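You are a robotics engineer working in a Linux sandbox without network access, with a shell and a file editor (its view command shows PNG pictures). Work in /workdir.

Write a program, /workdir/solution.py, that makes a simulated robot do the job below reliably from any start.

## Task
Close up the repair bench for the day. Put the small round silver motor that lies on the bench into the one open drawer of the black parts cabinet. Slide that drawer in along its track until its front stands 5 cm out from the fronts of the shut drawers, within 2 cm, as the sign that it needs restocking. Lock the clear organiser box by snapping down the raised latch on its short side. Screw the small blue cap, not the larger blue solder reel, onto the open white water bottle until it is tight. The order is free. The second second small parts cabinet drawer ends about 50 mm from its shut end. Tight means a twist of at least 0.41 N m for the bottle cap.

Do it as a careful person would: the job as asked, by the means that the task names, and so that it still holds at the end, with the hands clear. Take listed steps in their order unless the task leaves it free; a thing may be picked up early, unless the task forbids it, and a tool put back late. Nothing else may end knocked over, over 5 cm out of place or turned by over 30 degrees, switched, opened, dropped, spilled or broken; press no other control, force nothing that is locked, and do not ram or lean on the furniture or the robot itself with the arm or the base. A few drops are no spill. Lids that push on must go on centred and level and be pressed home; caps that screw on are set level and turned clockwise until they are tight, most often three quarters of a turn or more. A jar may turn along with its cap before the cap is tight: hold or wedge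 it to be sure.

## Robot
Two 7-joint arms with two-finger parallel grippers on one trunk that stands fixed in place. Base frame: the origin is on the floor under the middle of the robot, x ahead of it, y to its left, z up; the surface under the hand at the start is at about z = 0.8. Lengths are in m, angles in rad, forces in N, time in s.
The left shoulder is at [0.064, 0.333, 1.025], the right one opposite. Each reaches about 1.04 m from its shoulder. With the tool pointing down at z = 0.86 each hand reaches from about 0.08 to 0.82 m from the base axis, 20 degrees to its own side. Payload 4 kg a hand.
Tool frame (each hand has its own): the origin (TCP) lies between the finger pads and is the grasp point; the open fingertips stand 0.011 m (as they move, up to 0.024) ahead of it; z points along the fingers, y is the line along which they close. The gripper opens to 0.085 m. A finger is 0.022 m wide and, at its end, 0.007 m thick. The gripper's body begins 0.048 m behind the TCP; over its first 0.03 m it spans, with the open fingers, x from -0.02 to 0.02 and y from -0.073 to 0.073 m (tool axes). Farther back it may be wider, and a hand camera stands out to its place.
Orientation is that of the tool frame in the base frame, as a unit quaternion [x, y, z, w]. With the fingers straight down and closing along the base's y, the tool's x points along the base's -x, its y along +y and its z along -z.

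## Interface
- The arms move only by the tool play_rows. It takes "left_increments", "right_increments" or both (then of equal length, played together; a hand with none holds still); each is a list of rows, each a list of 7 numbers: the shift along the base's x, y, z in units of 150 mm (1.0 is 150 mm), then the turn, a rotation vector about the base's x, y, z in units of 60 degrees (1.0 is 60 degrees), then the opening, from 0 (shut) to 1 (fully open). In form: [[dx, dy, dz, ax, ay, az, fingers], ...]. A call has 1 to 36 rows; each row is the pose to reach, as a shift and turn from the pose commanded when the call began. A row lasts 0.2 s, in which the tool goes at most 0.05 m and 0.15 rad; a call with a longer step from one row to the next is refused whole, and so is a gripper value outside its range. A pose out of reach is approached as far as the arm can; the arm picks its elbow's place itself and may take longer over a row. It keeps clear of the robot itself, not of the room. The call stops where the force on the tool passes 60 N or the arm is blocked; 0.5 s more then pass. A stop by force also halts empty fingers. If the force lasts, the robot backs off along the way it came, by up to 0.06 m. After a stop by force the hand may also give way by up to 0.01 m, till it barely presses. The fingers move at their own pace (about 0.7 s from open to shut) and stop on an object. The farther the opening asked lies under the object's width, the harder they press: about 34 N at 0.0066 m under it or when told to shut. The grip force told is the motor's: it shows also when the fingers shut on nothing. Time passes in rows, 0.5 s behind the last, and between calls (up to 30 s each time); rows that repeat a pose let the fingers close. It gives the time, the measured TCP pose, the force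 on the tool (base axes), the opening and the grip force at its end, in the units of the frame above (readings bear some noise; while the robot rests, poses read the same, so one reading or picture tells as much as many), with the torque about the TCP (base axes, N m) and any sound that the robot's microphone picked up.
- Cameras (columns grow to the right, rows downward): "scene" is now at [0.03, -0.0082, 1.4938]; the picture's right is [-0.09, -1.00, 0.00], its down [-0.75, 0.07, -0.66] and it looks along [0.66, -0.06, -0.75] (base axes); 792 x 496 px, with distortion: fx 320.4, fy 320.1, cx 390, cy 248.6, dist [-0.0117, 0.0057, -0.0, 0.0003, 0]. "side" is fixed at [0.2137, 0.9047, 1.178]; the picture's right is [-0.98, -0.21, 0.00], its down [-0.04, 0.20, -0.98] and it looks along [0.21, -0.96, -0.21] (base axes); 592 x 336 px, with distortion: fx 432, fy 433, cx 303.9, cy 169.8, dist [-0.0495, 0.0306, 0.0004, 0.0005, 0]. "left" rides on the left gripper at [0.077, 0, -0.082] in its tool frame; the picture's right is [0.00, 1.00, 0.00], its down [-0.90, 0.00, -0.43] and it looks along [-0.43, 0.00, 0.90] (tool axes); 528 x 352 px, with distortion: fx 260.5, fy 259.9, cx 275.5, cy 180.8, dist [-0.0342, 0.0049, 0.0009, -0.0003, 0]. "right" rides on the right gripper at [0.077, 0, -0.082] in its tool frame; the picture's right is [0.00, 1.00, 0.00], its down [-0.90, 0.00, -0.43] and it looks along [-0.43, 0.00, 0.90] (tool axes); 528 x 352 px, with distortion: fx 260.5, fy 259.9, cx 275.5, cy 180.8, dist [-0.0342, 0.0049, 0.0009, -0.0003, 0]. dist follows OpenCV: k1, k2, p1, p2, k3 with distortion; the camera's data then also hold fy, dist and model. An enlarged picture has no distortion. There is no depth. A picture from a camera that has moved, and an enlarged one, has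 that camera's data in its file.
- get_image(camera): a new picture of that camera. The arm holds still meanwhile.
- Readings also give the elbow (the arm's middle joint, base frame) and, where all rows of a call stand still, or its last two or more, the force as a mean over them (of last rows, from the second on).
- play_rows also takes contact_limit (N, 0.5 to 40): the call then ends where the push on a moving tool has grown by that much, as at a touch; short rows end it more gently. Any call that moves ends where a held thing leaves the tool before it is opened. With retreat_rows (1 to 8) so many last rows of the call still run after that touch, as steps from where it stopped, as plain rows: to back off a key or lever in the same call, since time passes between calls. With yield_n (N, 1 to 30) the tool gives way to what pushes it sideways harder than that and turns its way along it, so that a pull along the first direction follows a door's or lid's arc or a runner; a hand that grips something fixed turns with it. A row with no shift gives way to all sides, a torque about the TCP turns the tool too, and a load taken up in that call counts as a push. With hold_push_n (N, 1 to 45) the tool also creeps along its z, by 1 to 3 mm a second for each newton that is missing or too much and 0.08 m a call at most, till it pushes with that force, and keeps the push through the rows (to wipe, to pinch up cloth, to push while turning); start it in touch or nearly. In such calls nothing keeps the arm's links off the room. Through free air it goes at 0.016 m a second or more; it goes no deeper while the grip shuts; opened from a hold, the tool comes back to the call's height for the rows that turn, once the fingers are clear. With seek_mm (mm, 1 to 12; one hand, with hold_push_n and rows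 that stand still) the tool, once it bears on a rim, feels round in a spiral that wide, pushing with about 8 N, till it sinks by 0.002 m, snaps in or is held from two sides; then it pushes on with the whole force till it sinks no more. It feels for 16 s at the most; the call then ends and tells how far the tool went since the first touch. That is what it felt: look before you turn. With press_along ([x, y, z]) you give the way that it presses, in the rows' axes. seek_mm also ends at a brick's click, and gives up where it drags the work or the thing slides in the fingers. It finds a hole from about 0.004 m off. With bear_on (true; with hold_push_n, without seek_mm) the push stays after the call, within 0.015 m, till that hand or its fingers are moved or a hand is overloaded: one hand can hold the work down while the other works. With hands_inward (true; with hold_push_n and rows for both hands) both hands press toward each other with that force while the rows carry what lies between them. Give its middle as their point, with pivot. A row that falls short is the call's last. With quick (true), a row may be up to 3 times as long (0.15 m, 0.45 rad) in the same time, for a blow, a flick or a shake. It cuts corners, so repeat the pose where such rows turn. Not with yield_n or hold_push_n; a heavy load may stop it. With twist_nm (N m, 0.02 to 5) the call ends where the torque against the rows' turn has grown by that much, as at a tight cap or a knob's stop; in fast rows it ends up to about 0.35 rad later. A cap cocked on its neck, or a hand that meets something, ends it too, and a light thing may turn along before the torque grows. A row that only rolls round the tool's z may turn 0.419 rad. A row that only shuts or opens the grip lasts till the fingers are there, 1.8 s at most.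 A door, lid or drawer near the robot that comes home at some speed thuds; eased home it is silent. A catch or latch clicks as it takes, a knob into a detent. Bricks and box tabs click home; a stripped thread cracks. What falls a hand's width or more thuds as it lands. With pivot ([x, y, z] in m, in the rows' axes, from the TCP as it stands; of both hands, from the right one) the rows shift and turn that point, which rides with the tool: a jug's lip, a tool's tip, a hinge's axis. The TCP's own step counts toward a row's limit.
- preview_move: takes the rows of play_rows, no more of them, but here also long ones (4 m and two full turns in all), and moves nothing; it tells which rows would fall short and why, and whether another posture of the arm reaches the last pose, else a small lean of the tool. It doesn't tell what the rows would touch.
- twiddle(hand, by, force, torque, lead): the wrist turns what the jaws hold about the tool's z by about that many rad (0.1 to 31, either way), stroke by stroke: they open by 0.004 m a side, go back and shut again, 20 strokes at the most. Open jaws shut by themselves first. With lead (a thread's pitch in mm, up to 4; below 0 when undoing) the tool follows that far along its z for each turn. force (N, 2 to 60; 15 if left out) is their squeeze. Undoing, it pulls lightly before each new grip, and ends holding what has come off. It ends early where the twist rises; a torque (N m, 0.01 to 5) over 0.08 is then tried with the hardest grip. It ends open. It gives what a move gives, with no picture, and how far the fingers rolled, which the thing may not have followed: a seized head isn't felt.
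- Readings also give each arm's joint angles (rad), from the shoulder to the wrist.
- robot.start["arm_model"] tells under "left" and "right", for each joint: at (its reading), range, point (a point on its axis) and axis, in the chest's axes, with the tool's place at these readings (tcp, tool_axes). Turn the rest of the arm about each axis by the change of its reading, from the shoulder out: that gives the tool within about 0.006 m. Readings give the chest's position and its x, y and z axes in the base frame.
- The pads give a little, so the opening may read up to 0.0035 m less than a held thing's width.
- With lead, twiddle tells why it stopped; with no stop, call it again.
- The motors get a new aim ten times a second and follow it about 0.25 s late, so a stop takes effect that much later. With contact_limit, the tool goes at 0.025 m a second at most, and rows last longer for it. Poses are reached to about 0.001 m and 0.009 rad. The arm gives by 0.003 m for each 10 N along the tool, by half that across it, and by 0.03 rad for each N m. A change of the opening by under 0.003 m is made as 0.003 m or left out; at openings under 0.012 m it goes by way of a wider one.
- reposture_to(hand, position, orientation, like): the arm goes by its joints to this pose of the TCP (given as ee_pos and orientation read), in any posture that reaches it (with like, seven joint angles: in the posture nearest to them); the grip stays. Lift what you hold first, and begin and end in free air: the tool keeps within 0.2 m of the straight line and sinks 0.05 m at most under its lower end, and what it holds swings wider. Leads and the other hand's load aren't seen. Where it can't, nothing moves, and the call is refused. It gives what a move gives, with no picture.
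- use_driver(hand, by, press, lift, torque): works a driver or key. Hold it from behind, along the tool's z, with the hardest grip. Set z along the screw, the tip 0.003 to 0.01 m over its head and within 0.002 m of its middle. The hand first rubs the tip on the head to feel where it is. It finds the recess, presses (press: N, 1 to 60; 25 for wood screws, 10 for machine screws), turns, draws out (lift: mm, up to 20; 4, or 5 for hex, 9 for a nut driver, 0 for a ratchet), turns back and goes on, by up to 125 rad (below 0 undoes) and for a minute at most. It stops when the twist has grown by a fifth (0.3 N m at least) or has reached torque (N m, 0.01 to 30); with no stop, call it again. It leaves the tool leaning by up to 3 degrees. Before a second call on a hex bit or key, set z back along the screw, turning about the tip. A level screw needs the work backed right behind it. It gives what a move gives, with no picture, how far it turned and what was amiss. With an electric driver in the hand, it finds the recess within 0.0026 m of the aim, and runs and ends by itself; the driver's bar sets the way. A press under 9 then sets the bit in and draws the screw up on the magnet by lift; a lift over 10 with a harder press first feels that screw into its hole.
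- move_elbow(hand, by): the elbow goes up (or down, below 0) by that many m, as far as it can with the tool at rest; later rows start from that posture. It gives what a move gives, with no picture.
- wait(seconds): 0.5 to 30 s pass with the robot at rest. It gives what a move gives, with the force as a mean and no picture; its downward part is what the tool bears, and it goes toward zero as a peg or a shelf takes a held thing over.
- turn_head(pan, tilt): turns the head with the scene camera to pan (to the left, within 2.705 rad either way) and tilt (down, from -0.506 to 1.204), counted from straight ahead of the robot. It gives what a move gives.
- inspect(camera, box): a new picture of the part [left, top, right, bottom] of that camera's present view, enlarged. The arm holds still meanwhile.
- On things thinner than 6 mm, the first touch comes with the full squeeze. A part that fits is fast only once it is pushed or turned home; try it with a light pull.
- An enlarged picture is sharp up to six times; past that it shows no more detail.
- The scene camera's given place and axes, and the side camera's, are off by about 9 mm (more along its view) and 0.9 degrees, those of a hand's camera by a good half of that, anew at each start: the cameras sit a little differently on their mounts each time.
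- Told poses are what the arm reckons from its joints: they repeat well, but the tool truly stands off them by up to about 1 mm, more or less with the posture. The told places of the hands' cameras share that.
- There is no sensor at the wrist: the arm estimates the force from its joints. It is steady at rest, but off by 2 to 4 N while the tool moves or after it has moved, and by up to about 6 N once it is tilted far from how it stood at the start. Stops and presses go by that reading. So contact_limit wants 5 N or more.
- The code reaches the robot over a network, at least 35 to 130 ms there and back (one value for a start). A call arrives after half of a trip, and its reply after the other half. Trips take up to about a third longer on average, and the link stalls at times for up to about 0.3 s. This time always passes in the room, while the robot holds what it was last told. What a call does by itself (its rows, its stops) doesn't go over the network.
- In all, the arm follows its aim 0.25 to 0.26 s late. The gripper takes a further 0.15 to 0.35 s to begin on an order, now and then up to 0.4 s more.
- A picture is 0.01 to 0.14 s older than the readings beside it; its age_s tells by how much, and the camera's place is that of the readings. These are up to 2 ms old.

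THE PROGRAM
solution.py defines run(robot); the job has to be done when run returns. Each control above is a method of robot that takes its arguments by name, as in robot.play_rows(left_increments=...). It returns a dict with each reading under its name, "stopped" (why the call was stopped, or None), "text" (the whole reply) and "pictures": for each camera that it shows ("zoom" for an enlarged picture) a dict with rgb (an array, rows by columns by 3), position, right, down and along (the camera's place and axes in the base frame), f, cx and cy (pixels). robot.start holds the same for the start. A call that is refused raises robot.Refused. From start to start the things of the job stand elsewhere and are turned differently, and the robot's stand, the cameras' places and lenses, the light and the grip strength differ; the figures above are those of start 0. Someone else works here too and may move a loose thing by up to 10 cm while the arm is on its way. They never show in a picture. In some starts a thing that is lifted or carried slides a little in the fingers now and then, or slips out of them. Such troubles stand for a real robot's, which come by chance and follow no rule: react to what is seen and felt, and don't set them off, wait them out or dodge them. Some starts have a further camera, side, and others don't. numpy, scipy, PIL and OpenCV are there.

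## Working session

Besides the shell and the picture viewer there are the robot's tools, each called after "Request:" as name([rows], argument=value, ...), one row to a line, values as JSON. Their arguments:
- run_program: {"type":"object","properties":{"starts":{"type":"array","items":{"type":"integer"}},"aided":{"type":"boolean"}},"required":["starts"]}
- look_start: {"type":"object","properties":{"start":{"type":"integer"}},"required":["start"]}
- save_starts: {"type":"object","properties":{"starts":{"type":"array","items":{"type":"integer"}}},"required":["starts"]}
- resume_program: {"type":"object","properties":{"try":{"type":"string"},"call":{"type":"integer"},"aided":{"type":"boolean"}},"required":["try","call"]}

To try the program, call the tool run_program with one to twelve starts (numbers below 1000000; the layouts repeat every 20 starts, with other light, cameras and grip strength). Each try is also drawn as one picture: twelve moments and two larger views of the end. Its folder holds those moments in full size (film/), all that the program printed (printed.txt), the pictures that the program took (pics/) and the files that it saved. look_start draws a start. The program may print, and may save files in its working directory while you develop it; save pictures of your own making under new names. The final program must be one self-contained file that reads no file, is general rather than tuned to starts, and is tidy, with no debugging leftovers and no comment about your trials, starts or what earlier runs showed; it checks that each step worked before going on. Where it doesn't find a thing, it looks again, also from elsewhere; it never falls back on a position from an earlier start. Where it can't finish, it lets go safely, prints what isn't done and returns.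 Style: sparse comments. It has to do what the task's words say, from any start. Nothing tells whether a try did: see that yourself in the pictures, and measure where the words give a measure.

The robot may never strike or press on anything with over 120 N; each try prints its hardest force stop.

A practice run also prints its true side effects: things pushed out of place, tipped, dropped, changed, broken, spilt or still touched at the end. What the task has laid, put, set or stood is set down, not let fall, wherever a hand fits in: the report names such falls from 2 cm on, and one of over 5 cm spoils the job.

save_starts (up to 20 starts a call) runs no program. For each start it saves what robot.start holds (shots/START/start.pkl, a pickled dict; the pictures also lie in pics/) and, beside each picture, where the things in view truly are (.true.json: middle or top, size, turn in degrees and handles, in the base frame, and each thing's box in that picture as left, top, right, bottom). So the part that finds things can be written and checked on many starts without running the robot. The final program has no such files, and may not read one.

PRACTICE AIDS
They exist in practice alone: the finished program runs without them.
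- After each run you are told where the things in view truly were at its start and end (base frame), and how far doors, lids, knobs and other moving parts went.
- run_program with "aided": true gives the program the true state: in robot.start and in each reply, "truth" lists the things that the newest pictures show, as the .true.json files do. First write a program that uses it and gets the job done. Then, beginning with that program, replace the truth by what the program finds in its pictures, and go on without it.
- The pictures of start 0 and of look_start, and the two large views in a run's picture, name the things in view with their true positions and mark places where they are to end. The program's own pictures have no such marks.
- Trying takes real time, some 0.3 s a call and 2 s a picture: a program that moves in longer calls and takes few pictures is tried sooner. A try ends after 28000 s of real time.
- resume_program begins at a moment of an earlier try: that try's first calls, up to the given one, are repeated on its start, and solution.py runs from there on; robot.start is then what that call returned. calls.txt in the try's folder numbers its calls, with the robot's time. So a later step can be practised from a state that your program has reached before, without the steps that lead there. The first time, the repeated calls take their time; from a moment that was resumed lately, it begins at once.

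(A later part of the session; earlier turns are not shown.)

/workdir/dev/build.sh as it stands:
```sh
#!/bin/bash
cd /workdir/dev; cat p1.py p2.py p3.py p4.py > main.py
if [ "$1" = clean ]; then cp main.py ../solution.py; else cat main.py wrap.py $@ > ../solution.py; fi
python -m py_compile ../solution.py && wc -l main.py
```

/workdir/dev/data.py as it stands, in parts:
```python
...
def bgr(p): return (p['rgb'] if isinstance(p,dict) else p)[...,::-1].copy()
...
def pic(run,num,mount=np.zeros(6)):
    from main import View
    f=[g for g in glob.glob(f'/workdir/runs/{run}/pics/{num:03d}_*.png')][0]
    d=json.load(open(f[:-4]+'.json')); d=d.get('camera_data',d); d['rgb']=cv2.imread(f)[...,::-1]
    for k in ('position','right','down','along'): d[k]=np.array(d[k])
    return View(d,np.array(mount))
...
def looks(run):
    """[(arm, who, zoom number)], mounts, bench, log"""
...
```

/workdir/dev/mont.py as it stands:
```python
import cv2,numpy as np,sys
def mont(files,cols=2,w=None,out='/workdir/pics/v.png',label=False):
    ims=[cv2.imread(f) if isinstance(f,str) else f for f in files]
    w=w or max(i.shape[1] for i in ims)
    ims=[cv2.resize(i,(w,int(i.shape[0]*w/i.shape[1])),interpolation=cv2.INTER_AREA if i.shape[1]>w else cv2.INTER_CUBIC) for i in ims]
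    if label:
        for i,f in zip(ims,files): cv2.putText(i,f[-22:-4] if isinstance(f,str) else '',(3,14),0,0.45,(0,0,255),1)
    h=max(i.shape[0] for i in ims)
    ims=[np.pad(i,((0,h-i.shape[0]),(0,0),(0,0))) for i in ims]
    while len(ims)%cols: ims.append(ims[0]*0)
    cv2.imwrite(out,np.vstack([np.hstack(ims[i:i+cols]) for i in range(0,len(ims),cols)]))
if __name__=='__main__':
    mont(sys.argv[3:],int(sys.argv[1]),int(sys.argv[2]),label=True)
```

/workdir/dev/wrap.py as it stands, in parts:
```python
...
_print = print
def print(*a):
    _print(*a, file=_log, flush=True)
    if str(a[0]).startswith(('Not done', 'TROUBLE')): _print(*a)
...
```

Request:
run_program(starts=[47,48,49,50,51,52,53,54], aided=true)

```text
start 47: the program ran to its end; ended at 465 s after 260 calls; force stops 0; side effects: none; picture: runs/019_start47/film.png
truly, at the start (base frame, m): rumble motor middle [0.334, -0.257, 0.81], turned -65.0 degrees; second second small parts cabinet drawer inside top [0.837, -0.282, 0.958], turned -90.0 degrees; second second small parts cabinet drawer middle [0.835, -0.282, 0.975], slid to 0.1248 (shut 0.0, open 0.125); organiser latch middle [0.647, 0.315, 0.845], turned to 80.0 degrees (shut 0.0, open 80.0); water bottle middle [0.537, 0.161, 0.914], turned 30.0 degrees; bottle cap middle [0.37, -0.04, 0.808], turned -90.0 degrees
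truly, at the end (base frame, m): rumble motor middle [0.895, -0.282, 0.968], turned 0.0 degrees; second second small parts cabinet drawer middle [0.906, -0.282, 0.975], slid to 0.0539 (shut 0.0, open 0.125); organiser latch middle [0.647, 0.326, 0.833], turned to -0.0 degrees (shut 0.0, open 80.0); water bottle middle [0.538, 0.162, 0.914], turned 24.0 degrees; spray bottle trigger middle [0.665, -0.438, 1.025], turned to -0.0 degrees (shut 0.0, open 20.0); direction pad middle [0.577, 0.552, 0.806], turned -90.0 degrees; flex film bag middle [0.609, 0.482, 0.841], its own corners [[0.584, 0.519, 0.842], [0.588, 0.442, 0.837], [0.627, 0.452, 0.842], [0.636, 0.516, 0.841]], 100% lying open; repair ticket middle [0.55, -0.48, 0.8], turned -90.0 degrees; spray bottle middle [0.665, -0.475, 0.935], turned -90.0 degrees; flex film bag middle [0.616, 0.473, 0.84], its own corners [[0.581, 0.524, 0.841], [0.584, 0.427, 0.835], [0.648, 0.424, 0.841], [0.652, 0.517, 0.837]], 100% lying open; direction pad middle [0.594, 0.526, 0.806], turned -65.0 degrees; tested stamp middle [0.55, -0.385, 0.838], turned 0.0 degrees; organiser lid middle [0.637, 0.447, 0.849], turned to -0.0 degrees (shut 0.0, open 185.0); compartment divider middle [0.59, 0.391, 0.821], turned -90.0 degrees; boot-shaped trigger middle [0.63, 0.433, 0.824], turned -90.0 degrees; glossy ribbed trigger middle [0.63, 0.407, 0.834], turned -90.0 degrees
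truly, parts that move: second second small parts cabinet drawer slides from 0 (shut) to 125 (open) mm: 124.8 at the start, 53.9 to 124.8 on the way, 53.9 at the end; organiser latch turns from 0 (shut) to 80 (open) degrees: 80 at the start, -0 to 80 on the way, -0 at the end; spray bottle trigger turns from 0 (shut) to 20 (open) degrees: -0 at the start, -0 to -0 on the way, -0 at the end; organiser lid turns from 0 (shut) to 185 (open) degrees: -0 at the start, -0 to -0 on the way, -0 at the end; top second small parts cabinet drawer slides from 0 (shut) to 125 (open) mm: 0 at the start, 0 to 0 on the way, 0 at the end; top left small parts cabinet drawer slides from 0 (shut) to 125 (open) mm: 0 at the start, 0 to 0 on the way, 0 at the end; top third small parts cabinet drawer slides from 0 (shut) to 125 (open) mm: 0 at the start, 0 to 0 on the way, 0 at the end; second third small parts cabinet drawer slides from 0 (shut) to 125 (open) mm: 0 at the start, 0 to 0 on the way, 0 at the end

start 48: the program ran to its end; ended at 550 s after 277 calls; force stops 0; side effects: none; picture: runs/019_start48/film.png
truly, at the start (base frame, m): rumble motor middle [0.285, -0.423, 0.81], turned -167.0 degrees; second second small parts cabinet drawer inside top [0.787, -0.331, 0.958], turned -90.0 degrees; second second small parts cabinet drawer middle [0.785, -0.331, 0.975], slid to 0.1248 (shut 0.0, open 0.125); organiser latch middle [0.597, 0.265, 0.845], turned to 80.0 degrees (shut 0.0, open 80.0); water bottle middle [0.349, 0.118, 0.914], turned -154.0 degrees; bottle cap middle [0.32, -0.09, 0.808], turned -90.0 degrees; circuit board middle [0.53, -0.14, 0.809], turned -90.0 degrees
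truly, at the end (base frame, m): rumble motor middle [0.862, -0.346, 0.968], turned 1.0 degrees; second second small parts cabinet drawer middle [0.859, -0.331, 0.975], slid to 0.0509 (shut 0.0, open 0.125); organiser latch middle [0.597, 0.277, 0.833], turned to -0.0 degrees (shut 0.0, open 80.0); water bottle middle [0.349, 0.12, 0.914], turned -153.0 degrees; spray bottle trigger middle [0.615, -0.488, 1.025], turned to -0.0 degrees (shut 0.0, open 20.0); spray bottle middle [0.615, -0.525, 0.935], turned -90.0 degrees; tested stamp middle [0.5, -0.435, 0.838], turned 0.0 degrees; repair ticket middle [0.5, -0.53, 0.8], turned -90.0 degrees; direction pad middle [0.527, 0.502, 0.806], turned -90.0 degrees; compartment divider middle [0.539, 0.457, 0.821], turned -90.0 degrees; flex film bag middle [0.559, 0.432, 0.841], its own corners [[0.534, 0.47, 0.842], [0.538, 0.392, 0.837], [0.577, 0.402, 0.842], [0.586, 0.466, 0.841]], 100% lying open; direction pad middle [0.544, 0.476, 0.806], turned -65.0 degrees; flex film bag middle [0.566, 0.423, 0.84], its own corners [[0.531, 0.474, 0.841], [0.534, 0.377, 0.835], [0.598, 0.374, 0.841], [0.602, 0.467, 0.837]], 100% lying open; organiser lid middle [0.587, 0.397, 0.849], turned to -0.0 degrees (shut 0.0, open 185.0); boot-shaped trigger middle [0.58, 0.383, 0.824], turned -90.0 degrees; compartment divider middle [0.539, 0.342, 0.821], turned -90.0 degrees
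truly, parts that move: second second small parts cabinet drawer slides from 0 (shut) to 125 (open) mm: 124.8 at the start, 50.9 to 124.8 on the way, 50.9 at the end; organiser latch turns from 0 (shut) to 80 (open) degrees: 80 at the start, -0 to 80 on the way, -0 at the end; spray bottle trigger turns from 0 (shut) to 20 (open) degrees: -0 at the start, -0 to -0 on the way, -0 at the end; organiser lid turns from 0 (shut) to 185 (open) degrees: -0 at the start, -0 to -0 on the way, -0 at the end; top left small parts cabinet drawer slides from 0 (shut) to 125 (open) mm: 0 at the start, 0 to 0 on the way, 0 at the end; top second small parts cabinet drawer slides from 0 (shut) to 125 (open) mm: 0 at the start, 0 to 0 on the way, 0 at the end; top third small parts cabinet drawer slides from 0 (shut) to 125 (open) mm: 0 at the start, 0 to 0 on the way, 0 at the end; second left small parts cabinet drawer slides from 0 (shut) to 125 (open) mm: 0 at the start, 0 to 0 on the way, 0 at the end
TROUBLE the right hand does not hold what it should ['store_motor:783', 'pick_motor:759', 'take:506', 'check_load:510']

start 49: the program ran to its end; ended at 472 s after 270 calls; force stops 0; side effects: none; picture: runs/019_start49/film.png
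truly, at the start (base frame, m): rumble motor middle [0.239, -0.392, 0.81], turned 90.0 degrees; second second small parts cabinet drawer inside top [0.737, -0.281, 0.958], turned -90.0 degrees; second second small parts cabinet drawer middle [0.735, -0.281, 0.975], slid to 0.1248 (shut 0.0, open 0.125); organiser latch middle [0.547, 0.315, 0.845], turned to 80.0 degrees (shut 0.0, open 80.0); water bottle middle [0.378, 0.007, 0.914], turned 110.0 degrees; spray bottle trigger middle [0.565, -0.438, 1.025], turned to -0.0 degrees (shut 0.0, open 20.0); bottle cap middle [0.27, -0.04, 0.808], turned -90.0 degrees; rear cover middle [0.48, -0.23, 0.808], turned -101.0 degrees; circuit board middle [0.48, 0.04, 0.809], turned -82.0 degrees; tested stamp middle [0.45, -0.385, 0.838], turned 0.0 degrees; circuit board middle [0.48, -0.09, 0.809], turned -90.0 degrees
truly, at the end (base frame, m): rumble motor middle [0.239, -0.392, 0.81], turned 90.0 degrees; second second small parts cabinet drawer middle [0.809, -0.281, 0.975], slid to 0.0509 (shut 0.0, open 0.125); water bottle middle [0.378, 0.007, 0.914], turned 109.0 degrees; spray bottle trigger middle [0.565, -0.438, 1.025], turned to -0.0 degrees (shut 0.0, open 20.0); spray bottle middle [0.565, -0.475, 0.935], turned -90.0 degrees; flex film bag middle [0.509, 0.482, 0.841], its own corners [[0.484, 0.52, 0.842], [0.488, 0.442, 0.837], [0.527, 0.452, 0.842], [0.536, 0.516, 0.841]], 100% lying open; flex film bag middle [0.516, 0.473, 0.84], its own corners [[0.481, 0.524, 0.841], [0.484, 0.427, 0.835], [0.548, 0.424, 0.841], [0.552, 0.517, 0.837]], 100% lying open; direction pad middle [0.477, 0.552, 0.806], turned -90.0 degrees; direction pad middle [0.494, 0.526, 0.806], turned -65.0 degrees; organiser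 lid middle [0.537, 0.447, 0.849], turned to -0.0 degrees (shut 0.0, open 185.0); repair ticket middle [0.45, -0.48, 0.8], turned -90.0 degrees; tested stamp middle [0.45, -0.385, 0.838], turned 0.0 degrees; battery cover middle [0.534, 0.499, 0.805], turned -91.0 degrees; compartment divider middle [0.489, 0.392, 0.821], turned -90.0 degrees; glossy ribbed trigger middle [0.53, 0.407, 0.834], turned -90.0 degrees; parts organiser middle [0.537, 0.453, 0.821], turned -90.0 degrees
truly, parts that move: second second small parts cabinet drawer slides from 0 (shut) to 125 (open) mm: 124.8 at the start, 50.9 to 124.8 on the way, 50.9 at the end; organiser latch turns from 0 (shut) to 80 (open) degrees: 80 at the start, -0 to 80 on the way, -0 at the end; spray bottle trigger turns from 0 (shut) to 20 (open) degrees: -0 at the start, -0 to -0 on the way, -0 at the end; organiser lid turns from 0 (shut) to 185 (open) degrees: -0 at the start, -0 to -0 on the way, -0 at the end; top second small parts cabinet drawer slides from 0 (shut) to 125 (open) mm: 0 at the start, 0 to 0 on the way, 0 at the end; top left small parts cabinet drawer slides from 0 (shut) to 125 (open) mm: 0 at the start, 0 to 0 on the way, 0 at the end; top third small parts cabinet drawer slides from 0 (shut) to 125 (open) mm: 0 at the start, 0 to 0 on the way, 0 at the end; second left small parts cabinet drawer slides from 0 (shut) to 125 (open) mm: 0 at the start, 0 to 0 on the way, 0 at the end
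TROUBLE there is no room for the right hand ['store_motor:783', 'pick_motor:751', 'g:991', 'roomiest:652']
TROUBLE there is no room for the right hand ['store_motor:783', 'pick_motor:751', 'g:991', 'roomiest:652']
TROUBLE there is no room for the right hand ['store_motor:783', 'pick_motor:751', 'g:991', 'roomiest:652']
Not done: store_motor: there is no room for the right hand
TROUBLE a move was refused: it found no way there; nothing moved ['set_drawer:800', 'find_drawer:735', 'measure:728', 'travel:494', '_lcall:981', 'call:552']

start 50: the program ran to its end; ended at 462 s after 254 calls; force stops 0; side effects: none; picture: runs/019_start50/film.png
truly, at the start (base frame, m): rumble motor middle [0.331, -0.014, 0.81], turned -40.0 degrees; second second small parts cabinet drawer middle [0.785, -0.332, 0.975], slid to 0.1248 (shut 0.0, open 0.125); organiser latch middle [0.597, 0.265, 0.845], turned to 80.0 degrees (shut 0.0, open 80.0); water bottle middle [0.36, 0.169, 0.914], turned -122.0 degrees; bottle cap middle [0.32, -0.09, 0.808], turned -90.0 degrees; circuit board middle [0.53, -0.14, 0.809], turned -90.0 degrees
truly, at the end (base frame, m): rumble motor middle [0.853, -0.331, 0.968], turned 0.0 degrees; second second small parts cabinet drawer inside top [0.863, -0.332, 0.958], turned -90.0 degrees; second second small parts cabinet drawer middle [0.861, -0.332, 0.975], slid to 0.0484 (shut 0.0, open 0.125); organiser latch middle [0.597, 0.276, 0.833], turned to -0.0 degrees (shut 0.0, open 80.0); water bottle middle [0.361, 0.17, 0.914], turned -125.0 degrees; spray bottle trigger middle [0.615, -0.488, 1.025], turned to -0.0 degrees (shut 0.0, open 20.0); spray bottle middle [0.615, -0.525, 0.935], turned -90.0 degrees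; tested stamp middle [0.5, -0.435, 0.838], turned 0.0 degrees; repair ticket middle [0.5, -0.53, 0.8], turned -90.0 degrees; direction pad middle [0.527, 0.502, 0.806], turned -90.0 degrees; compartment divider middle [0.54, 0.457, 0.821], turned -90.0 degrees; flex film bag middle [0.559, 0.432, 0.841], its own corners [[0.534, 0.469, 0.842], [0.538, 0.392, 0.837], [0.577, 0.402, 0.842], [0.586, 0.466, 0.841]], 100% lying open; direction pad middle [0.544, 0.476, 0.806], turned -65.0 degrees; flex film bag middle [0.566, 0.423, 0.84], its own corners [[0.531, 0.474, 0.841], [0.534, 0.377, 0.835], [0.598, 0.374, 0.841], [0.602, 0.467, 0.837]], 100% lying open; organiser lid middle [0.587, 0.397, 0.849], turned to -0.0 degrees (shut 0.0, open 185.0); bottle cap middle [0.361, 0.17, 1.024], turned 125.0 degrees
truly, parts that move: second second small parts cabinet drawer slides from 0 (shut) to 125 (open) mm: 124.8 at the start, 48.4 to 124.8 on the way, 48.4 at the end; organiser latch turns from 0 (shut) to 80 (open) degrees: 80 at the start, -0 to 80 on the way, -0 at the end; spray bottle trigger turns from 0 (shut) to 20 (open) degrees: -0 at the start, -0 to -0 on the way, -0 at the end; organiser lid turns from 0 (shut) to 185 (open) degrees: -0 at the start, -0 to -0 on the way, -0 at the end; top left small parts cabinet drawer slides from 0 (shut) to 125 (open) mm: 0 at the start, 0 to 0 on the way, 0 at the end; top second small parts cabinet drawer slides from 0 (shut) to 125 (open) mm: 0 at the start, 0 to 0 on the way, 0 at the end; second left small parts cabinet drawer slides from 0 (shut) to 125 (open) mm: 0 at the start, 0 to 0 on the way, 0 at the end; top third small parts cabinet drawer slides from 0 (shut) to 125 (open) mm: 0 at the start, 0 to 0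 on the way, 0 at the end

start 51: the program ran to its end; ended at 466 s after 247 calls; force stops 0; side effects: none; picture: runs/019_start51/film.png
truly, at the start (base frame, m): rumble motor middle [0.471, -0.286, 0.81], turned -62.0 degrees; second second small parts cabinet drawer inside top [0.837, -0.332, 0.958], turned -90.0 degrees; second second small parts cabinet drawer middle [0.835, -0.332, 0.975], slid to 0.1248 (shut 0.0, open 0.125); organiser latch middle [0.647, 0.265, 0.845], turned to 80.0 degrees (shut 0.0, open 80.0); water bottle middle [0.384, 0.163, 0.914], turned -161.0 degrees; bottle cap middle [0.37, -0.09, 0.808], turned -90.0 degrees
truly, at the end (base frame, m): rumble motor middle [0.906, -0.333, 0.968], turned -5.0 degrees; second second small parts cabinet drawer middle [0.908, -0.332, 0.975], slid to 0.0514 (shut 0.0, open 0.125); organiser latch middle [0.647, 0.276, 0.833], turned to -0.0 degrees (shut 0.0, open 80.0); water bottle middle [0.385, 0.164, 0.914], turned -161.0 degrees; spray bottle trigger middle [0.665, -0.488, 1.025], turned to -0.0 degrees (shut 0.0, open 20.0); tested stamp middle [0.55, -0.435, 0.838], turned 0.0 degrees; repair ticket middle [0.55, -0.53, 0.8], turned -90.0 degrees; spray bottle middle [0.665, -0.525, 0.935], turned -90.0 degrees; direction pad middle [0.577, 0.502, 0.806], turned -90.0 degrees; compartment divider middle [0.59, 0.457, 0.821], turned -90.0 degrees; flex film bag middle [0.609, 0.432, 0.841], its own corners [[0.584, 0.469, 0.842], [0.588, 0.392, 0.837], [0.627, 0.402, 0.842], [0.636, 0.466, 0.841]], 100% lying open; direction pad middle [0.594, 0.476, 0.806], turned -65.0 degrees; flex film bag middle [0.616, 0.423, 0.84], its own corners [[0.581, 0.474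, 0.841], [0.584, 0.377, 0.835], [0.648, 0.374, 0.841], [0.652, 0.467, 0.837]], 100% lying open; bottle cap middle [0.385, 0.164, 1.024], turned 124.0 degrees; organiser lid middle [0.637, 0.397, 0.849], turned to -0.0 degrees (shut 0.0, open 185.0)
truly, parts that move: second second small parts cabinet drawer slides from 0 (shut) to 125 (open) mm: 124.8 at the start, 51.4 to 124.8 on the way, 51.4 at the end; organiser latch turns from 0 (shut) to 80 (open) degrees: 80 at the start, -0 to 80 on the way, -0 at the end; spray bottle trigger turns from 0 (shut) to 20 (open) degrees: -0 at the start, -0 to -0 on the way, -0 at the end; organiser lid turns from 0 (shut) to 185 (open) degrees: -0 at the start, -0 to -0 on the way, -0 at the end; top left small parts cabinet drawer slides from 0 (shut) to 125 (open) mm: 0 at the start, 0 to 0 on the way, 0 at the end; top second small parts cabinet drawer slides from 0 (shut) to 125 (open) mm: 0 at the start, 0 to 0 on the way, 0 at the end; top third small parts cabinet drawer slides from 0 (shut) to 125 (open) mm: 0 at the start, 0 to 0 on the way, 0 at the end; second third small parts cabinet drawer slides from 0 (shut) to 125 (open) mm: 0 at the start, 0 to 0 on the way, 0 at the end

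start 52: the program ran to its end; ended at 553 s after 340 calls; force stops 0; side effects: none; picture: runs/019_start52/film.png
truly, at the start (base frame, m): rumble motor middle [0.26, -0.242, 0.81], turned -90.0 degrees; second second small parts cabinet drawer inside top [0.787, -0.282, 0.958], turned -90.0 degrees; second second small parts cabinet drawer middle [0.785, -0.282, 0.975], slid to 0.1248 (shut 0.0, open 0.125); organiser latch middle [0.597, 0.315, 0.845], turned to 80.0 degrees (shut 0.0, open 80.0); water bottle middle [0.392, 0.288, 0.914], turned 136.0 degrees; bottle cap middle [0.32, -0.04, 0.808], turned -90.0 degrees; spray bottle trigger middle [0.615, -0.438, 1.025], turned to -0.0 degrees (shut 0.0, open 20.0)
truly, at the end (base frame, m): rumble motor middle [0.26, -0.242, 0.81], turned -90.0 degrees; second second small parts cabinet drawer inside top [0.863, -0.282, 0.958], turned -90.0 degrees; second second small parts cabinet drawer middle [0.862, -0.282, 0.975], slid to 0.0481 (shut 0.0, open 0.125); organiser latch middle [0.597, 0.326, 0.833], turned to -0.0 degrees (shut 0.0, open 80.0); water bottle middle [0.392, 0.288, 0.914], turned 136.0 degrees; spray bottle trigger middle [0.615, -0.438, 1.025], turned to -0.0 degrees (shut 0.0, open 20.0); spray bottle middle [0.615, -0.475, 0.935], turned -90.0 degrees; flex film bag middle [0.559, 0.482, 0.841], its own corners [[0.534, 0.519, 0.842], [0.538, 0.442, 0.837], [0.577, 0.452, 0.842], [0.586, 0.516, 0.841]], 100% lying open; direction pad middle [0.527, 0.552, 0.806], turned -90.0 degrees; flex film bag middle [0.566, 0.473, 0.84], its own corners [[0.531, 0.524, 0.841], [0.534, 0.427, 0.835], [0.598, 0.424, 0.841], [0.602, 0.517, 0.837]], 100% lying open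; repair ticket middle [0.5, -0.48, 0.8], turned -90.0 degrees; direction pad middle [0.544, 0.526, 0.806], turned -65.0 degrees; tested stamp middle [0.5, -0.385, 0.838], turned 0.0 degrees; organiser lid middle [0.587, 0.447, 0.849], turned to -0.0 degrees (shut 0.0, open 185.0); compartment divider middle [0.54, 0.391, 0.821], turned -90.0 degrees; glossy ribbed trigger middle [0.58, 0.406, 0.834], turned -90.0 degrees
truly, parts that move: second second small parts cabinet drawer slides from 0 (shut) to 125 (open) mm: 124.8 at the start, 48.1 to 124.8 on the way, 48.1 at the end; organiser latch turns from 0 (shut) to 80 (open) degrees: 80 at the start, -0 to 80 on the way, -0 at the end; spray bottle trigger turns from 0 (shut) to 20 (open) degrees: -0 at the start, -0 to -0 on the way, -0 at the end; organiser lid turns from 0 (shut) to 185 (open) degrees: -0 at the start, -0 to -0 on the way, -0 at the end; top second small parts cabinet drawer slides from 0 (shut) to 125 (open) mm: 0 at the start, 0 to 0 on the way, 0 at the end; top third small parts cabinet drawer slides from 0 (shut) to 125 (open) mm: 0 at the start, 0 to 0 on the way, 0 at the end; top left small parts cabinet drawer slides from 0 (shut) to 125 (open) mm: 0 at the start, 0 to 0 on the way, 0 at the end; second third small parts cabinet drawer slides from 0 (shut) to 125 (open) mm: 0 at the start, 0 to 0 on the way, 0 at the end
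TROUBLE there is no room for the right hand ['store_motor:783', 'pick_motor:751', 'g:991', 'roomiest:652']
TROUBLE there is no room for the right hand ['store_motor:783', 'pick_motor:751', 'g:991', 'roomiest:652']
TROUBLE there is no room for the right hand ['store_motor:783', 'pick_motor:751', 'g:991', 'roomiest:652']
Not done: store_motor: there is no room for the right hand
TROUBLE the left hand does not hold what it should ['cap_bottle:935', 'start_cap:860', 'check_load:510']
TROUBLE the left hand does not hold what it should ['cap_bottle:935', 'start_cap:860', 'check_load:510']
TROUBLE the cap was not found ['cap_bottle:935', 'start_cap:857', 'pick_cap:838', 'locate:630']
Not done: cap_bottle: the cap was not found

start 53: the program ran to its end; ended at 485 s after 262 calls; force stops 0; side effects: none; picture: runs/019_start53/film.png
truly, at the start (base frame, m): rumble motor middle [0.273, -0.317, 0.81], turned 180.0 degrees; second second small parts cabinet drawer middle [0.835, -0.232, 0.975], slid to 0.1248 (shut 0.0, open 0.125); organiser latch middle [0.647, 0.365, 0.845], turned to 80.0 degrees (shut 0.0, open 80.0); water bottle middle [0.413, 0.264, 0.914], turned -166.0 degrees; bottle cap middle [0.37, 0.01, 0.808], turned -90.0 degrees; spray bottle trigger middle [0.665, -0.388, 1.025], turned to -0.0 degrees (shut 0.0, open 20.0)
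truly, at the end (base frame, m): rumble motor middle [0.273, -0.317, 0.81], turned 180.0 degrees; second second small parts cabinet drawer inside top [0.911, -0.232, 0.958], turned -90.0 degrees; second second small parts cabinet drawer middle [0.909, -0.232, 0.975], slid to 0.0508 (shut 0.0, open 0.125); organiser latch middle [0.647, 0.376, 0.833], turned to -0.0 degrees (shut 0.0, open 80.0); water bottle middle [0.412, 0.263, 0.914], turned -167.0 degrees; bottle cap middle [0.412, 0.263, 1.023], turned 126.0 degrees; spray bottle trigger middle [0.665, -0.388, 1.025], turned to -0.0 degrees (shut 0.0, open 20.0); flex film bag middle [0.609, 0.532, 0.841], its own corners [[0.584, 0.569, 0.842], [0.588, 0.492, 0.837], [0.627, 0.502, 0.842], [0.636, 0.566, 0.841]], 100% lying open; compartment divider middle [0.59, 0.557, 0.821], turned -90.0 degrees; flex film bag middle [0.616, 0.523, 0.84], its own corners [[0.581, 0.574, 0.841], [0.584, 0.477, 0.835], [0.648, 0.474, 0.841], [0.652, 0.567, 0.837]], 100% lying open; direction pad middle [0.577, 0.602, 0.806], turned -90.0 degrees; direction pad middle [0.594, 0.576, 0.806], turned -65.0 degrees; organiser lid middle [0.637, 0.497, 0.849], turned to -0.0 degrees (shut 0.0, open 185.0); compartment divider middle [0.59, 0.441, 0.821], turned -90.0 degrees; repair ticket middle [0.55, -0.43, 0.8], turned -90.0 degrees; spray bottle middle [0.665, -0.425, 0.935], turned -90.0 degrees
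truly, parts that move: second second small parts cabinet drawer slides from 0 (shut) to 125 (open) mm: 124.8 at the start, 50.8 to 124.8 on the way, 50.8 at the end; organiser latch turns from 0 (shut) to 80 (open) degrees: 80 at the start, -0 to 80 on the way, -0 at the end; spray bottle trigger turns from 0 (shut) to 20 (open) degrees: -0 at the start, -0 to -0 on the way, -0 at the end; organiser lid turns from 0 (shut) to 185 (open) degrees: -0 at the start, -0 to -0 on the way, -0 at the end; top left small parts cabinet drawer slides from 0 (shut) to 125 (open) mm: 0 at the start, 0 to 0 on the way, 0 at the end; top second small parts cabinet drawer slides from 0 (shut) to 125 (open) mm: 0 at the start, 0 to 0 on the way, 0 at the end; top third small parts cabinet drawer slides from 0 (shut) to 125 (open) mm: 0 at the start, 0 to 0 on the way, 0 at the end; second third small parts cabinet drawer slides from 0 (shut) to 125 (open) mm: 0 at the start, 0 to 0 on the way, 0 at the end
TROUBLE there is no room for the right hand ['store_motor:783', 'pick_motor:751', 'g:991', 'roomiest:652']
TROUBLE there is no room for the right hand ['store_motor:783', 'pick_motor:751', 'g:991', 'roomiest:652']
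TROUBLE there is no room for the right hand ['store_motor:783', 'pick_motor:751', 'g:991', 'roomiest:652']
Not done: store_motor: there is no room for the right hand

start 54: the program ran to its end; ended at 497 s after 258 calls; force stops 0; side effects: none; picture: runs/019_start54/film.png
truly, at the start (base frame, m): rumble motor middle [0.363, -0.248, 0.81], turned 169.0 degrees; second second small parts cabinet drawer inside top [0.787, -0.282, 0.958], turned -90.0 degrees; second second small parts cabinet drawer middle [0.785, -0.282, 0.975], slid to 0.1248 (shut 0.0, open 0.125); organiser latch middle [0.597, 0.315, 0.845], turned to 80.0 degrees (shut 0.0, open 80.0); water bottle middle [0.299, 0.052, 0.914], turned 157.0 degrees; bottle cap middle [0.32, -0.04, 0.808], turned -90.0 degrees; spray bottle trigger middle [0.615, -0.438, 1.025], turned to -0.0 degrees (shut 0.0, open 20.0); rear cover middle [0.53, -0.23, 0.808], turned -101.0 degrees
truly, at the end (base frame, m): rumble motor middle [0.848, -0.282, 0.968], turned 2.0 degrees; second second small parts cabinet drawer middle [0.857, -0.282, 0.975], slid to 0.0525 (shut 0.0, open 0.125); organiser latch middle [0.597, 0.326, 0.833], turned to -0.0 degrees (shut 0.0, open 80.0); water bottle middle [0.299, 0.053, 0.914], turned 156.0 degrees; spray bottle trigger middle [0.615, -0.438, 1.025], turned to -0.0 degrees (shut 0.0, open 20.0); spray bottle middle [0.615, -0.475, 0.935], turned -90.0 degrees; flex film bag middle [0.559, 0.482, 0.841], its own corners [[0.534, 0.519, 0.842], [0.538, 0.442, 0.837], [0.577, 0.452, 0.842], [0.586, 0.516, 0.841]], 100% lying open; compartment divider middle [0.54, 0.507, 0.821], turned -90.0 degrees; direction pad middle [0.527, 0.552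, 0.806], turned -90.0 degrees; flex film bag middle [0.566, 0.473, 0.84], its own corners [[0.531, 0.524, 0.841], [0.534, 0.427, 0.835], [0.598, 0.424, 0.841], [0.602, 0.517, 0.837]], 100% lying open; repair ticket middle [0.5, -0.48, 0.8], turned -90.0 degrees; direction pad middle [0.544, 0.526, 0.806], turned -65.0 degrees; organiser lid middle [0.587, 0.447, 0.849], turned to -0.0 degrees (shut 0.0, open 185.0); tested stamp middle [0.5, -0.385, 0.838], turned 0.0 degrees; compartment divider middle [0.54, 0.391, 0.821], turned -90.0 degrees; boot-shaped trigger middle [0.58, 0.433, 0.824], turned -90.0 degrees
truly, parts that move: second second small parts cabinet drawer slides from 0 (shut) to 125 (open) mm: 124.8 at the start, 52.5 to 124.8 on the way, 52.5 at the end; organiser latch turns from 0 (shut) to 80 (open) degrees: 80 at the start, -0 to 80 on the way, -0 at the end; spray bottle trigger turns from 0 (shut) to 20 (open) degrees: -0 at the start, -0 to -0 on the way, -0 at the end; organiser lid turns from 0 (shut) to 185 (open) degrees: -0 at the start, -0 to -0 on the way, -0 at the end; top second small parts cabinet drawer slides from 0 (shut) to 125 (open) mm: 0 at the start, 0 to 0 on the way, 0 at the end; top left small parts cabinet drawer slides from 0 (shut) to 125 (open) mm: 0 at the start, 0 to 0 on the way, 0 at the end; top third small parts cabinet drawer slides from 0 (shut) to 125 (open) mm: 0 at the start, 0 to 0 on the way, 0 at the end; second third small parts cabinet drawer slides from 0 (shut) to 125 (open) mm: 0 at the start, 0 to 0 on the way, 0 at the end
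```

```bash
cd /workdir/runs; sed -n '/STEP store_motor/,/STEP set_drawer/p' 019_start48/log.txt | grep -v "see_dr\|look\|neck" | cut -c1-220; echo; sed -n '/STEP cap_bottle/,$p' 019_start52/log.txt | grep -v "look\|neck" | cut -c1-250;  grep -h "seek\|twist " 019_start*/log.txt | cut -c1-170
```

```text
STEP store_motor t=161
   see_cabinet [ 0.7911 -0.4185  0.9838]
   spot motor 0.64 [ 0.2815 -0.4198  0.81  ] yaw 3.12
   spot motor 0.71 [ 0.2901 -0.4216  0.81  ] yaw 3.51
   roomiest [ 0.2895 -0.4269  0.8318] z [ 0.0252  0.2364 -0.9713] x [-0.9315 -0.3471 -0.1086] gap 0.456
   spot motor 0.66 [ 0.2895 -0.4218  0.81  ] yaw 3.42
   t=225 play_ r {'contact_limit': 10} p=[ 0.2886 -0.427   0.8319] w=0.0363 F=[-0.7, 1.1, -0.2] Tz=0.03 q7=-1.855  
TROUBLE the right hand does not hold what it should ['store_motor:783', 'pick_motor:759', 'take:506', 'check_load:510']
STEP store_motor t=241
   spot motor 0.64 [ 0.2815 -0.4198  0.81  ] yaw 3.12
   spot motor 0.67 [ 0.2901 -0.5126  0.81  ] yaw 3.51
   roomiest [ 0.2901 -0.5126  0.8272] z [ 0.  0. -1.] x [-0.9329 -0.3601  0.    ] gap 0.524
   spot motor 0.74 [ 0.2887 -0.512   0.81  ] yaw 3.48
   t=272 play_ r {'contact_limit': 10} p=[ 0.2886 -0.5128  0.8274] w=0.0359 F=[-0.8, 0.1, 0.5] Tz=0.13 q7=-2.096  
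   t=289 play_ r {'contact_limit': 6} p=[ 0.7622 -0.3314  0.9986] w=0.0204 F=[-0.2, 0.7, -0.1] Tz=0.17 q7=0.037  stopped in row 3 (right hand): the force on the tool changed by as much as was asked; the 
STEP set_drawer t=307

STEP cap_bottle t=317
   fit_circle [0.3906 0.286  1.0112] guess [0.3896 0.2868 1.0112]
   fit_circle [0.3921 0.287  1.0112] guess [0.3896 0.2868 1.0112]
   spot cap 1.00 [ 0.3374 -0.0532  0.8077] yaw 0.00
   spot cap 0.99 [ 0.3187 -0.0394  0.8077] yaw 0.00
   roomiest [ 0.3187 -0.0394  0.8259] z [ 0.  0. -1.] x [0.9996 0.0293 0.    ] gap 0.220
   fit_circle [ 0.3183 -0.041   0.815 ] guess [ 0.3187 -0.0394  0.815 ]
   t=361 play_ l {'contact_limit': 10} p=[ 0.3183 -0.0408  0.826 ] w=0.05 F=[1.3, -0.5, -1.4] Tz=0.05 q7=-1.0  
   t=368 repos l {} p=[ 0.3328 -0.0216  1.1406] w=0.0 F=[2.1, 0.5, -2.8] Tz=0.0 q7=-1.091 thud stopped (left hand): the held thing left the tool; the commanded pose is now the measured 
TROUBLE the left hand does not hold what it should ['cap_bottle:935', 'start_cap:860', 'check_load:510']
STEP cap_bottle t=385
   fit_circle [0.3912 0.2866 1.0112] guess [0.3908 0.2868 1.0112]
   fit_circle [0.3913 0.2864 1.0112] guess [0.3908 0.2868 1.0112]
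   spot cap 1.00 [ 0.3374 -0.0532  0.8077] yaw 0.00
   spot cap 1.00 [ 0.3239 -0.0303  0.8077] yaw 0.00
   roomiest [ 0.3239 -0.0303  0.8259] z [ 0.  0. -1.] x [0.9987 0.0503 0.    ] gap 0.210
   fit_circle [ 0.3239 -0.0315  0.815 ] guess [ 0.3239 -0.0303  0.815 ]
   t=430 play_ l {'contact_limit': 10} p=[ 0.3243 -0.0316  0.826 ] w=0.0492 F=[0.7, -0.5, -0.7] Tz=-0.13 q7=-1.016  
   t=438 repos l {} p=[0.3798 0.0714 1.143 ] w=0.0 F=[0.9, 2.2, -1.9] Tz=-0.1 q7=-1.499 thud stopped (left hand): the held thing left the tool; the commanded pose is now the measured 
TROUBLE the left hand does not hold what it should ['cap_bottle:935', 'start_cap:860', 'check_load:510']
STEP cap_bottle t=455
   fit_circle [0.3913 0.2863 1.0112] guess [0.3908 0.2868 1.0112]
   fit_circle [0.3915 0.2866 1.0112] guess [0.3908 0.2868 1.0112]
   spot cap 1.00 [ 0.3374 -0.0532  0.8077] yaw 0.00
   spot cap 0.00 [ 0.2134 -0.1772  0.8077] yaw 0.00 NO
   spot cap 0.63 [0.8535 0.1184 0.8077] yaw 0.00
   spot cap 0.67 [ 0.5272 -0.0454  0.8077] yaw 0.00
   spot cap 0.79 [ 0.5072 -0.0316  0.8077] yaw 0.00 NO
   spot cap 0.49 [0.7508 0.6735 0.8077] yaw 0.00
   spot cap 0.63 [0.8119 0.134  0.8077] yaw 0.00
   spot cap 0.53 [0.717  0.1353 0.8077] yaw 0.00
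   spot cap 0.64 [0.7854 0.1283 0.8077] yaw 0.00 NO
   spot cap 0.48 [ 0.5155 -0.0935  0.8077] yaw 0.00 NO
   spot cap 0.48 [ 0.5155 -0.0935  0.8077] yaw 0.00 NO
   spot cap 0.47 [ 0.5155 -0.0935  0.8077] yaw 0.00 NO
   spot cap 0.47 [ 0.5155 -0.0935  0.8077] yaw 0.00 NO
   spot cap 0.63 [0.7872 0.4668 0.8077] yaw 0.00
   spot cap 0.29 [0.7854 0.4741 0.8077] yaw 0.00 NO
   spot cap 0.81 [ 0.5077 -0.0311  0.8077] yaw 0.00
   spot cap 0.79 [ 0.5072 -0.0316  0.8077] yaw 0.00 NO
   spot cap 0.51 [0.7742 0.1483 0.8077] yaw 0.00
   spot cap 0.63 [0.7815 0.127  0.8077] yaw 0.00 NO
   spot cap 0.48 [ 0.5181 -0.0909  0.8077] yaw 0.00 NO
TROUBLE the cap was not found ['cap_bottle:935', 'start_cap:857', 'pick_cap:838', 'locate:630']
Not done: cap_bottle: the cap was not found
   twist 0.88
   t=463 play_ l {'hold_push_n': 8, 'seek_mm': 3} p=[0.3479 0.1203 1.0447] w=0.0337 F=[-0.3, -3.8, 8.2] Tz=0.18 q7=-2.56  
   twist 0.5900000000000001
   twist 0.67
   t=380 play_ l {'hold_push_n': 8, 'seek_mm': 3} p=[0.3607 0.1704 1.0455] w=0.0337 F=[1.7, -0.2, 0.9] Tz=0.13 q7=-2.574  stopped in row 3 (left hand): it sank and bears 
   twist 0.78
   t=384 play_ l {'hold_push_n': 8, 'seek_mm': 3} p=[0.3845 0.1633 1.0446] w=0.0334 F=[0.9, 0.3, 2.0] Tz=-0.02 q7=-2.566  stopped in row 3 (left hand): it sank and bears 
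   twist 0.51
   t=395 play_ l {'hold_push_n': 8, 'seek_mm': 3} p=[0.4108 0.262  1.0445] w=0.0331 F=[1.9, 0.9, 6.8] Tz=-0.09 q7=-2.588  
   twist 0.81
   t=406 play_ l {'hold_push_n': 8, 'seek_mm': 3} p=[0.2977 0.0532 1.0587] w=0.0339 F=[0.8, -2.4, 9.5] Tz=0.03 q7=-2.559  
   twist 0.6799999999999999
```

View /workdir/runs/019_start52/film.png

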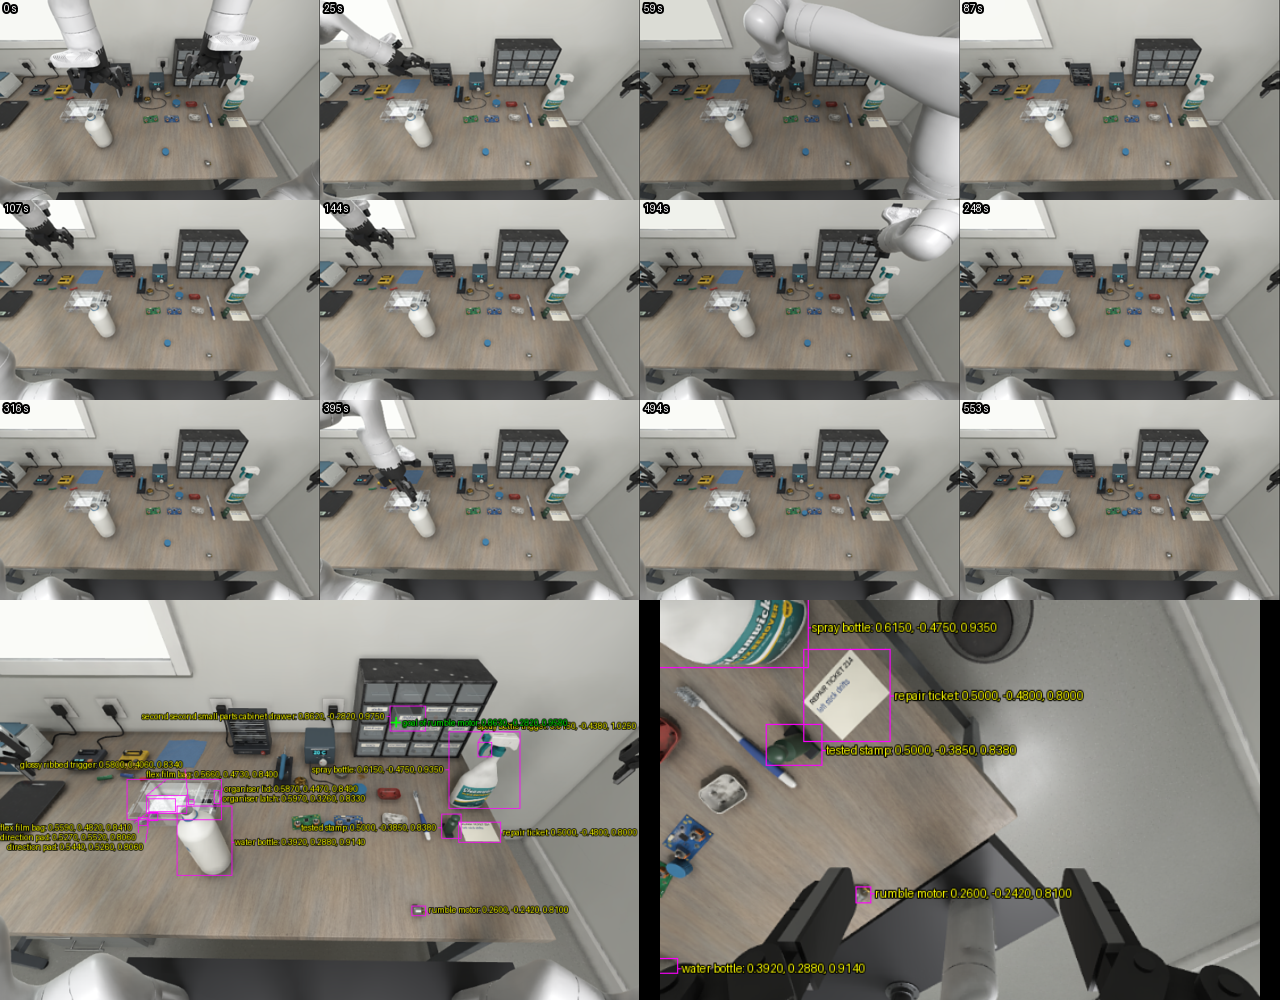

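```bash
cd /workdir/dev; awk '$2>216 && $2<232' ../runs/019_start48/calls.txt; cat > x_look.py <<'E'
def run(robot):
    for cam in ("right",):
        r = robot.get_image(camera=cam)
        _print(r["time"], r["right_ee_pos"], r["right_gripper_width"], [t for t in r["truth"] if "motor" in t["name"]])
E
./build.sh x_look.py; python - <<'E'
from data import *
from main import *
run='019_start52'; L,M,bench,log=looks(run); print(L[-22:])
ims=[bgr(pic(run,n).rgb) for a,w,n in L[-22:] if w in('circle',)][-5:]
ims+=[bgr(pic(run,n).rgb) for a,w,n in L[-8:]][:4]
mont(ims,3,520)
E
```

```text
104 216.2 s play_rows
105 216.4 s get_image
106 216.5 s inspect
107 221.4 s play_rows
108 222.5 s play_rows
109 224.6 s play_rows
110 226.4 s play_rows
111 227.7 s play_rows
112 228.7 s play_rows
113 231.2 s play_rows
963 main.py
[('right', 'measure', 197), ('left', 'locate', 206), ('left', 'circle', 210), ('left', 'circle', 216), ('left', 'locate', 222), ('left', 'circle', 227), ('left', 'pick_cap', 234), ('left', 'locate', 248), ('left', 'circle', 253), ('left', 'circle', 258), ('left', 'locate', 265), ('left', 'circle', 269), ('left', 'pick_cap', 276), ('left', 'locate', 290), ('left', 'circle', 294), ('left', 'circle', 300), ('left', 'locate', 306), ('left', 'locate', 325), ('left', 'locate', 336), ('left', 'locate', 362), ('left', 'locate', 366), ('left', 'locate', 377)]
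```

View /workdir/pics/v.png

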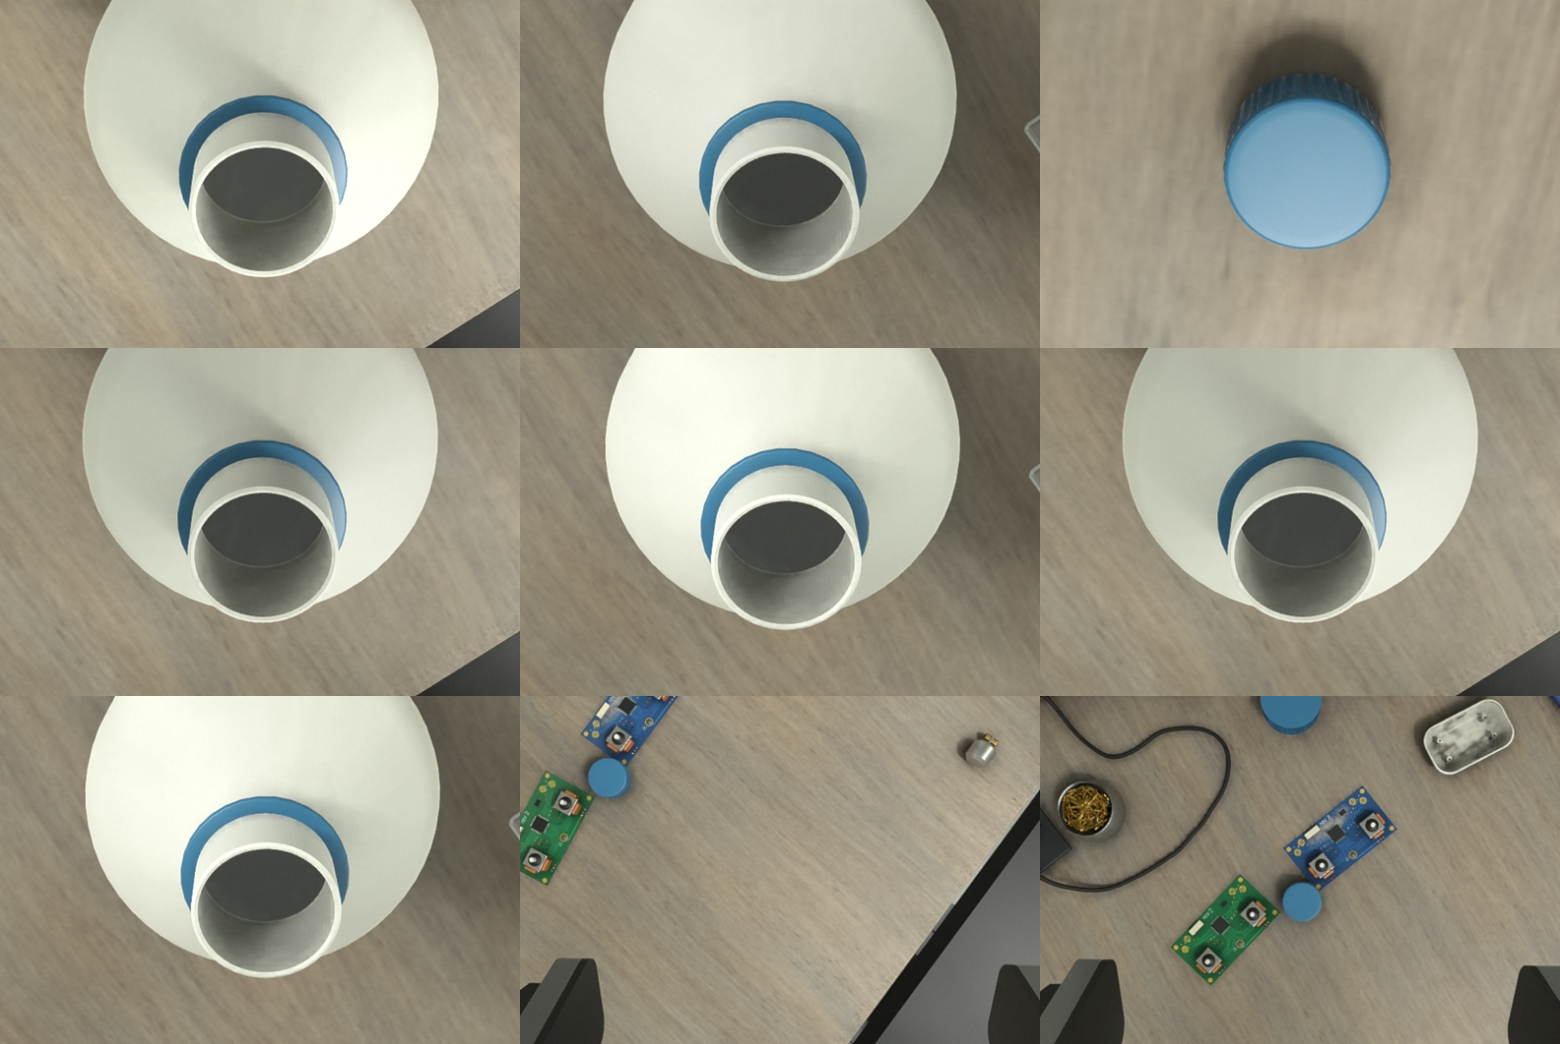

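Request:
resume_program(try="019_start48", call=109, aided=true)

```text
start 48: the program crashed; ended at 225 s after 1 calls; force stops 0; side effects: none; picture: runs/020_start48/film.png
truly, at the start (base frame, m): rumble motor middle [0.285, -0.423, 0.81], turned -167.0 degrees; second second small parts cabinet drawer inside top [0.787, -0.331, 0.958], turned -90.0 degrees; second second small parts cabinet drawer middle [0.785, -0.331, 0.975], slid to 0.1248 (shut 0.0, open 0.125); organiser latch middle [0.597, 0.265, 0.845], turned to 80.0 degrees (shut 0.0, open 80.0); water bottle middle [0.349, 0.118, 0.914], turned -154.0 degrees; bottle cap middle [0.32, -0.09, 0.808], turned -90.0 degrees; circuit board middle [0.53, -0.14, 0.809], turned -90.0 degrees
truly, at the end (base frame, m): rumble motor middle [0.285, -0.514, 0.81], turned -161.0 degrees; second second small parts cabinet drawer inside top [0.787, -0.331, 0.958], turned -90.0 degrees; second second small parts cabinet drawer middle [0.785, -0.331, 0.975], slid to 0.1248 (shut 0.0, open 0.125); organiser latch middle [0.597, 0.277, 0.833], turned to -0.0 degrees (shut 0.0, open 80.0); water bottle middle [0.349, 0.118, 0.914], turned -154.0 degrees; tested stamp middle [0.5, -0.435, 0.838], turned 0.0 degrees; repair ticket middle [0.5, -0.53, 0.8], turned -90.0 degrees; cleaning brush middle [0.56, -0.37, 0.808], turned 0.0 degrees; rear cover middle [0.53, -0.28, 0.808], turned -101.0 degrees; bottle cap middle [0.32, -0.09, 0.808], turned -90.0 degrees; spray bottle middle [0.615, -0.525, 0.935], turned -90.0 degrees; circuit board middle [0.53, -0.14, 0.809], turned -90.0 degrees; rear cover middle [0.64, -0.28, 0.808], turned -90.0 degrees; direction pad middle [0.527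, 0.502, 0.806], turned -90.0 degrees; spray bottle trigger middle [0.615, -0.488, 1.025], turned to -0.0 degrees (shut 0.0, open 20.0); compartment divider middle [0.539, 0.457, 0.821], turned -90.0 degrees
truly, parts that move: second second small parts cabinet drawer slides from 0 (shut) to 125 (open) mm: 124.8 at the start, 124.8 to 124.8 on the way, 124.8 at the end; organiser latch turns from 0 (shut) to 80 (open) degrees: 80 at the start, -0 to 80 on the way, -0 at the end; spray bottle trigger turns from 0 (shut) to 20 (open) degrees: -0 at the start, -0 to -0 on the way, -0 at the end; organiser lid turns from 0 (shut) to 185 (open) degrees: -0 at the start, -0 to -0 on the way, -0 at the end; top left small parts cabinet drawer slides from 0 (shut) to 125 (open) mm: 0 at the start, 0 to 0 on the way, 0 at the end; top second small parts cabinet drawer slides from 0 (shut) to 125 (open) mm: 0 at the start, 0 to 0 on the way, 0 at the end; second left small parts cabinet drawer slides from 0 (shut) to 125 (open) mm: 0 at the start, 0 to 0 on the way, 0 at the end; second third small parts cabinet drawer slides from 0 (shut) to 125 (open) mm: 0 at the start, 0 to 0 on the way, 0 at the end
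Traceback (most recent call last):
  File "solution.py", line 1026, in run
    _print(r["time"], r["right_ee_pos"], r["right_gripper_width"], [t for t in r["truth"] if "motor" in t["name"]])
           ~^^^^^^^^
KeyError: 'time'
```

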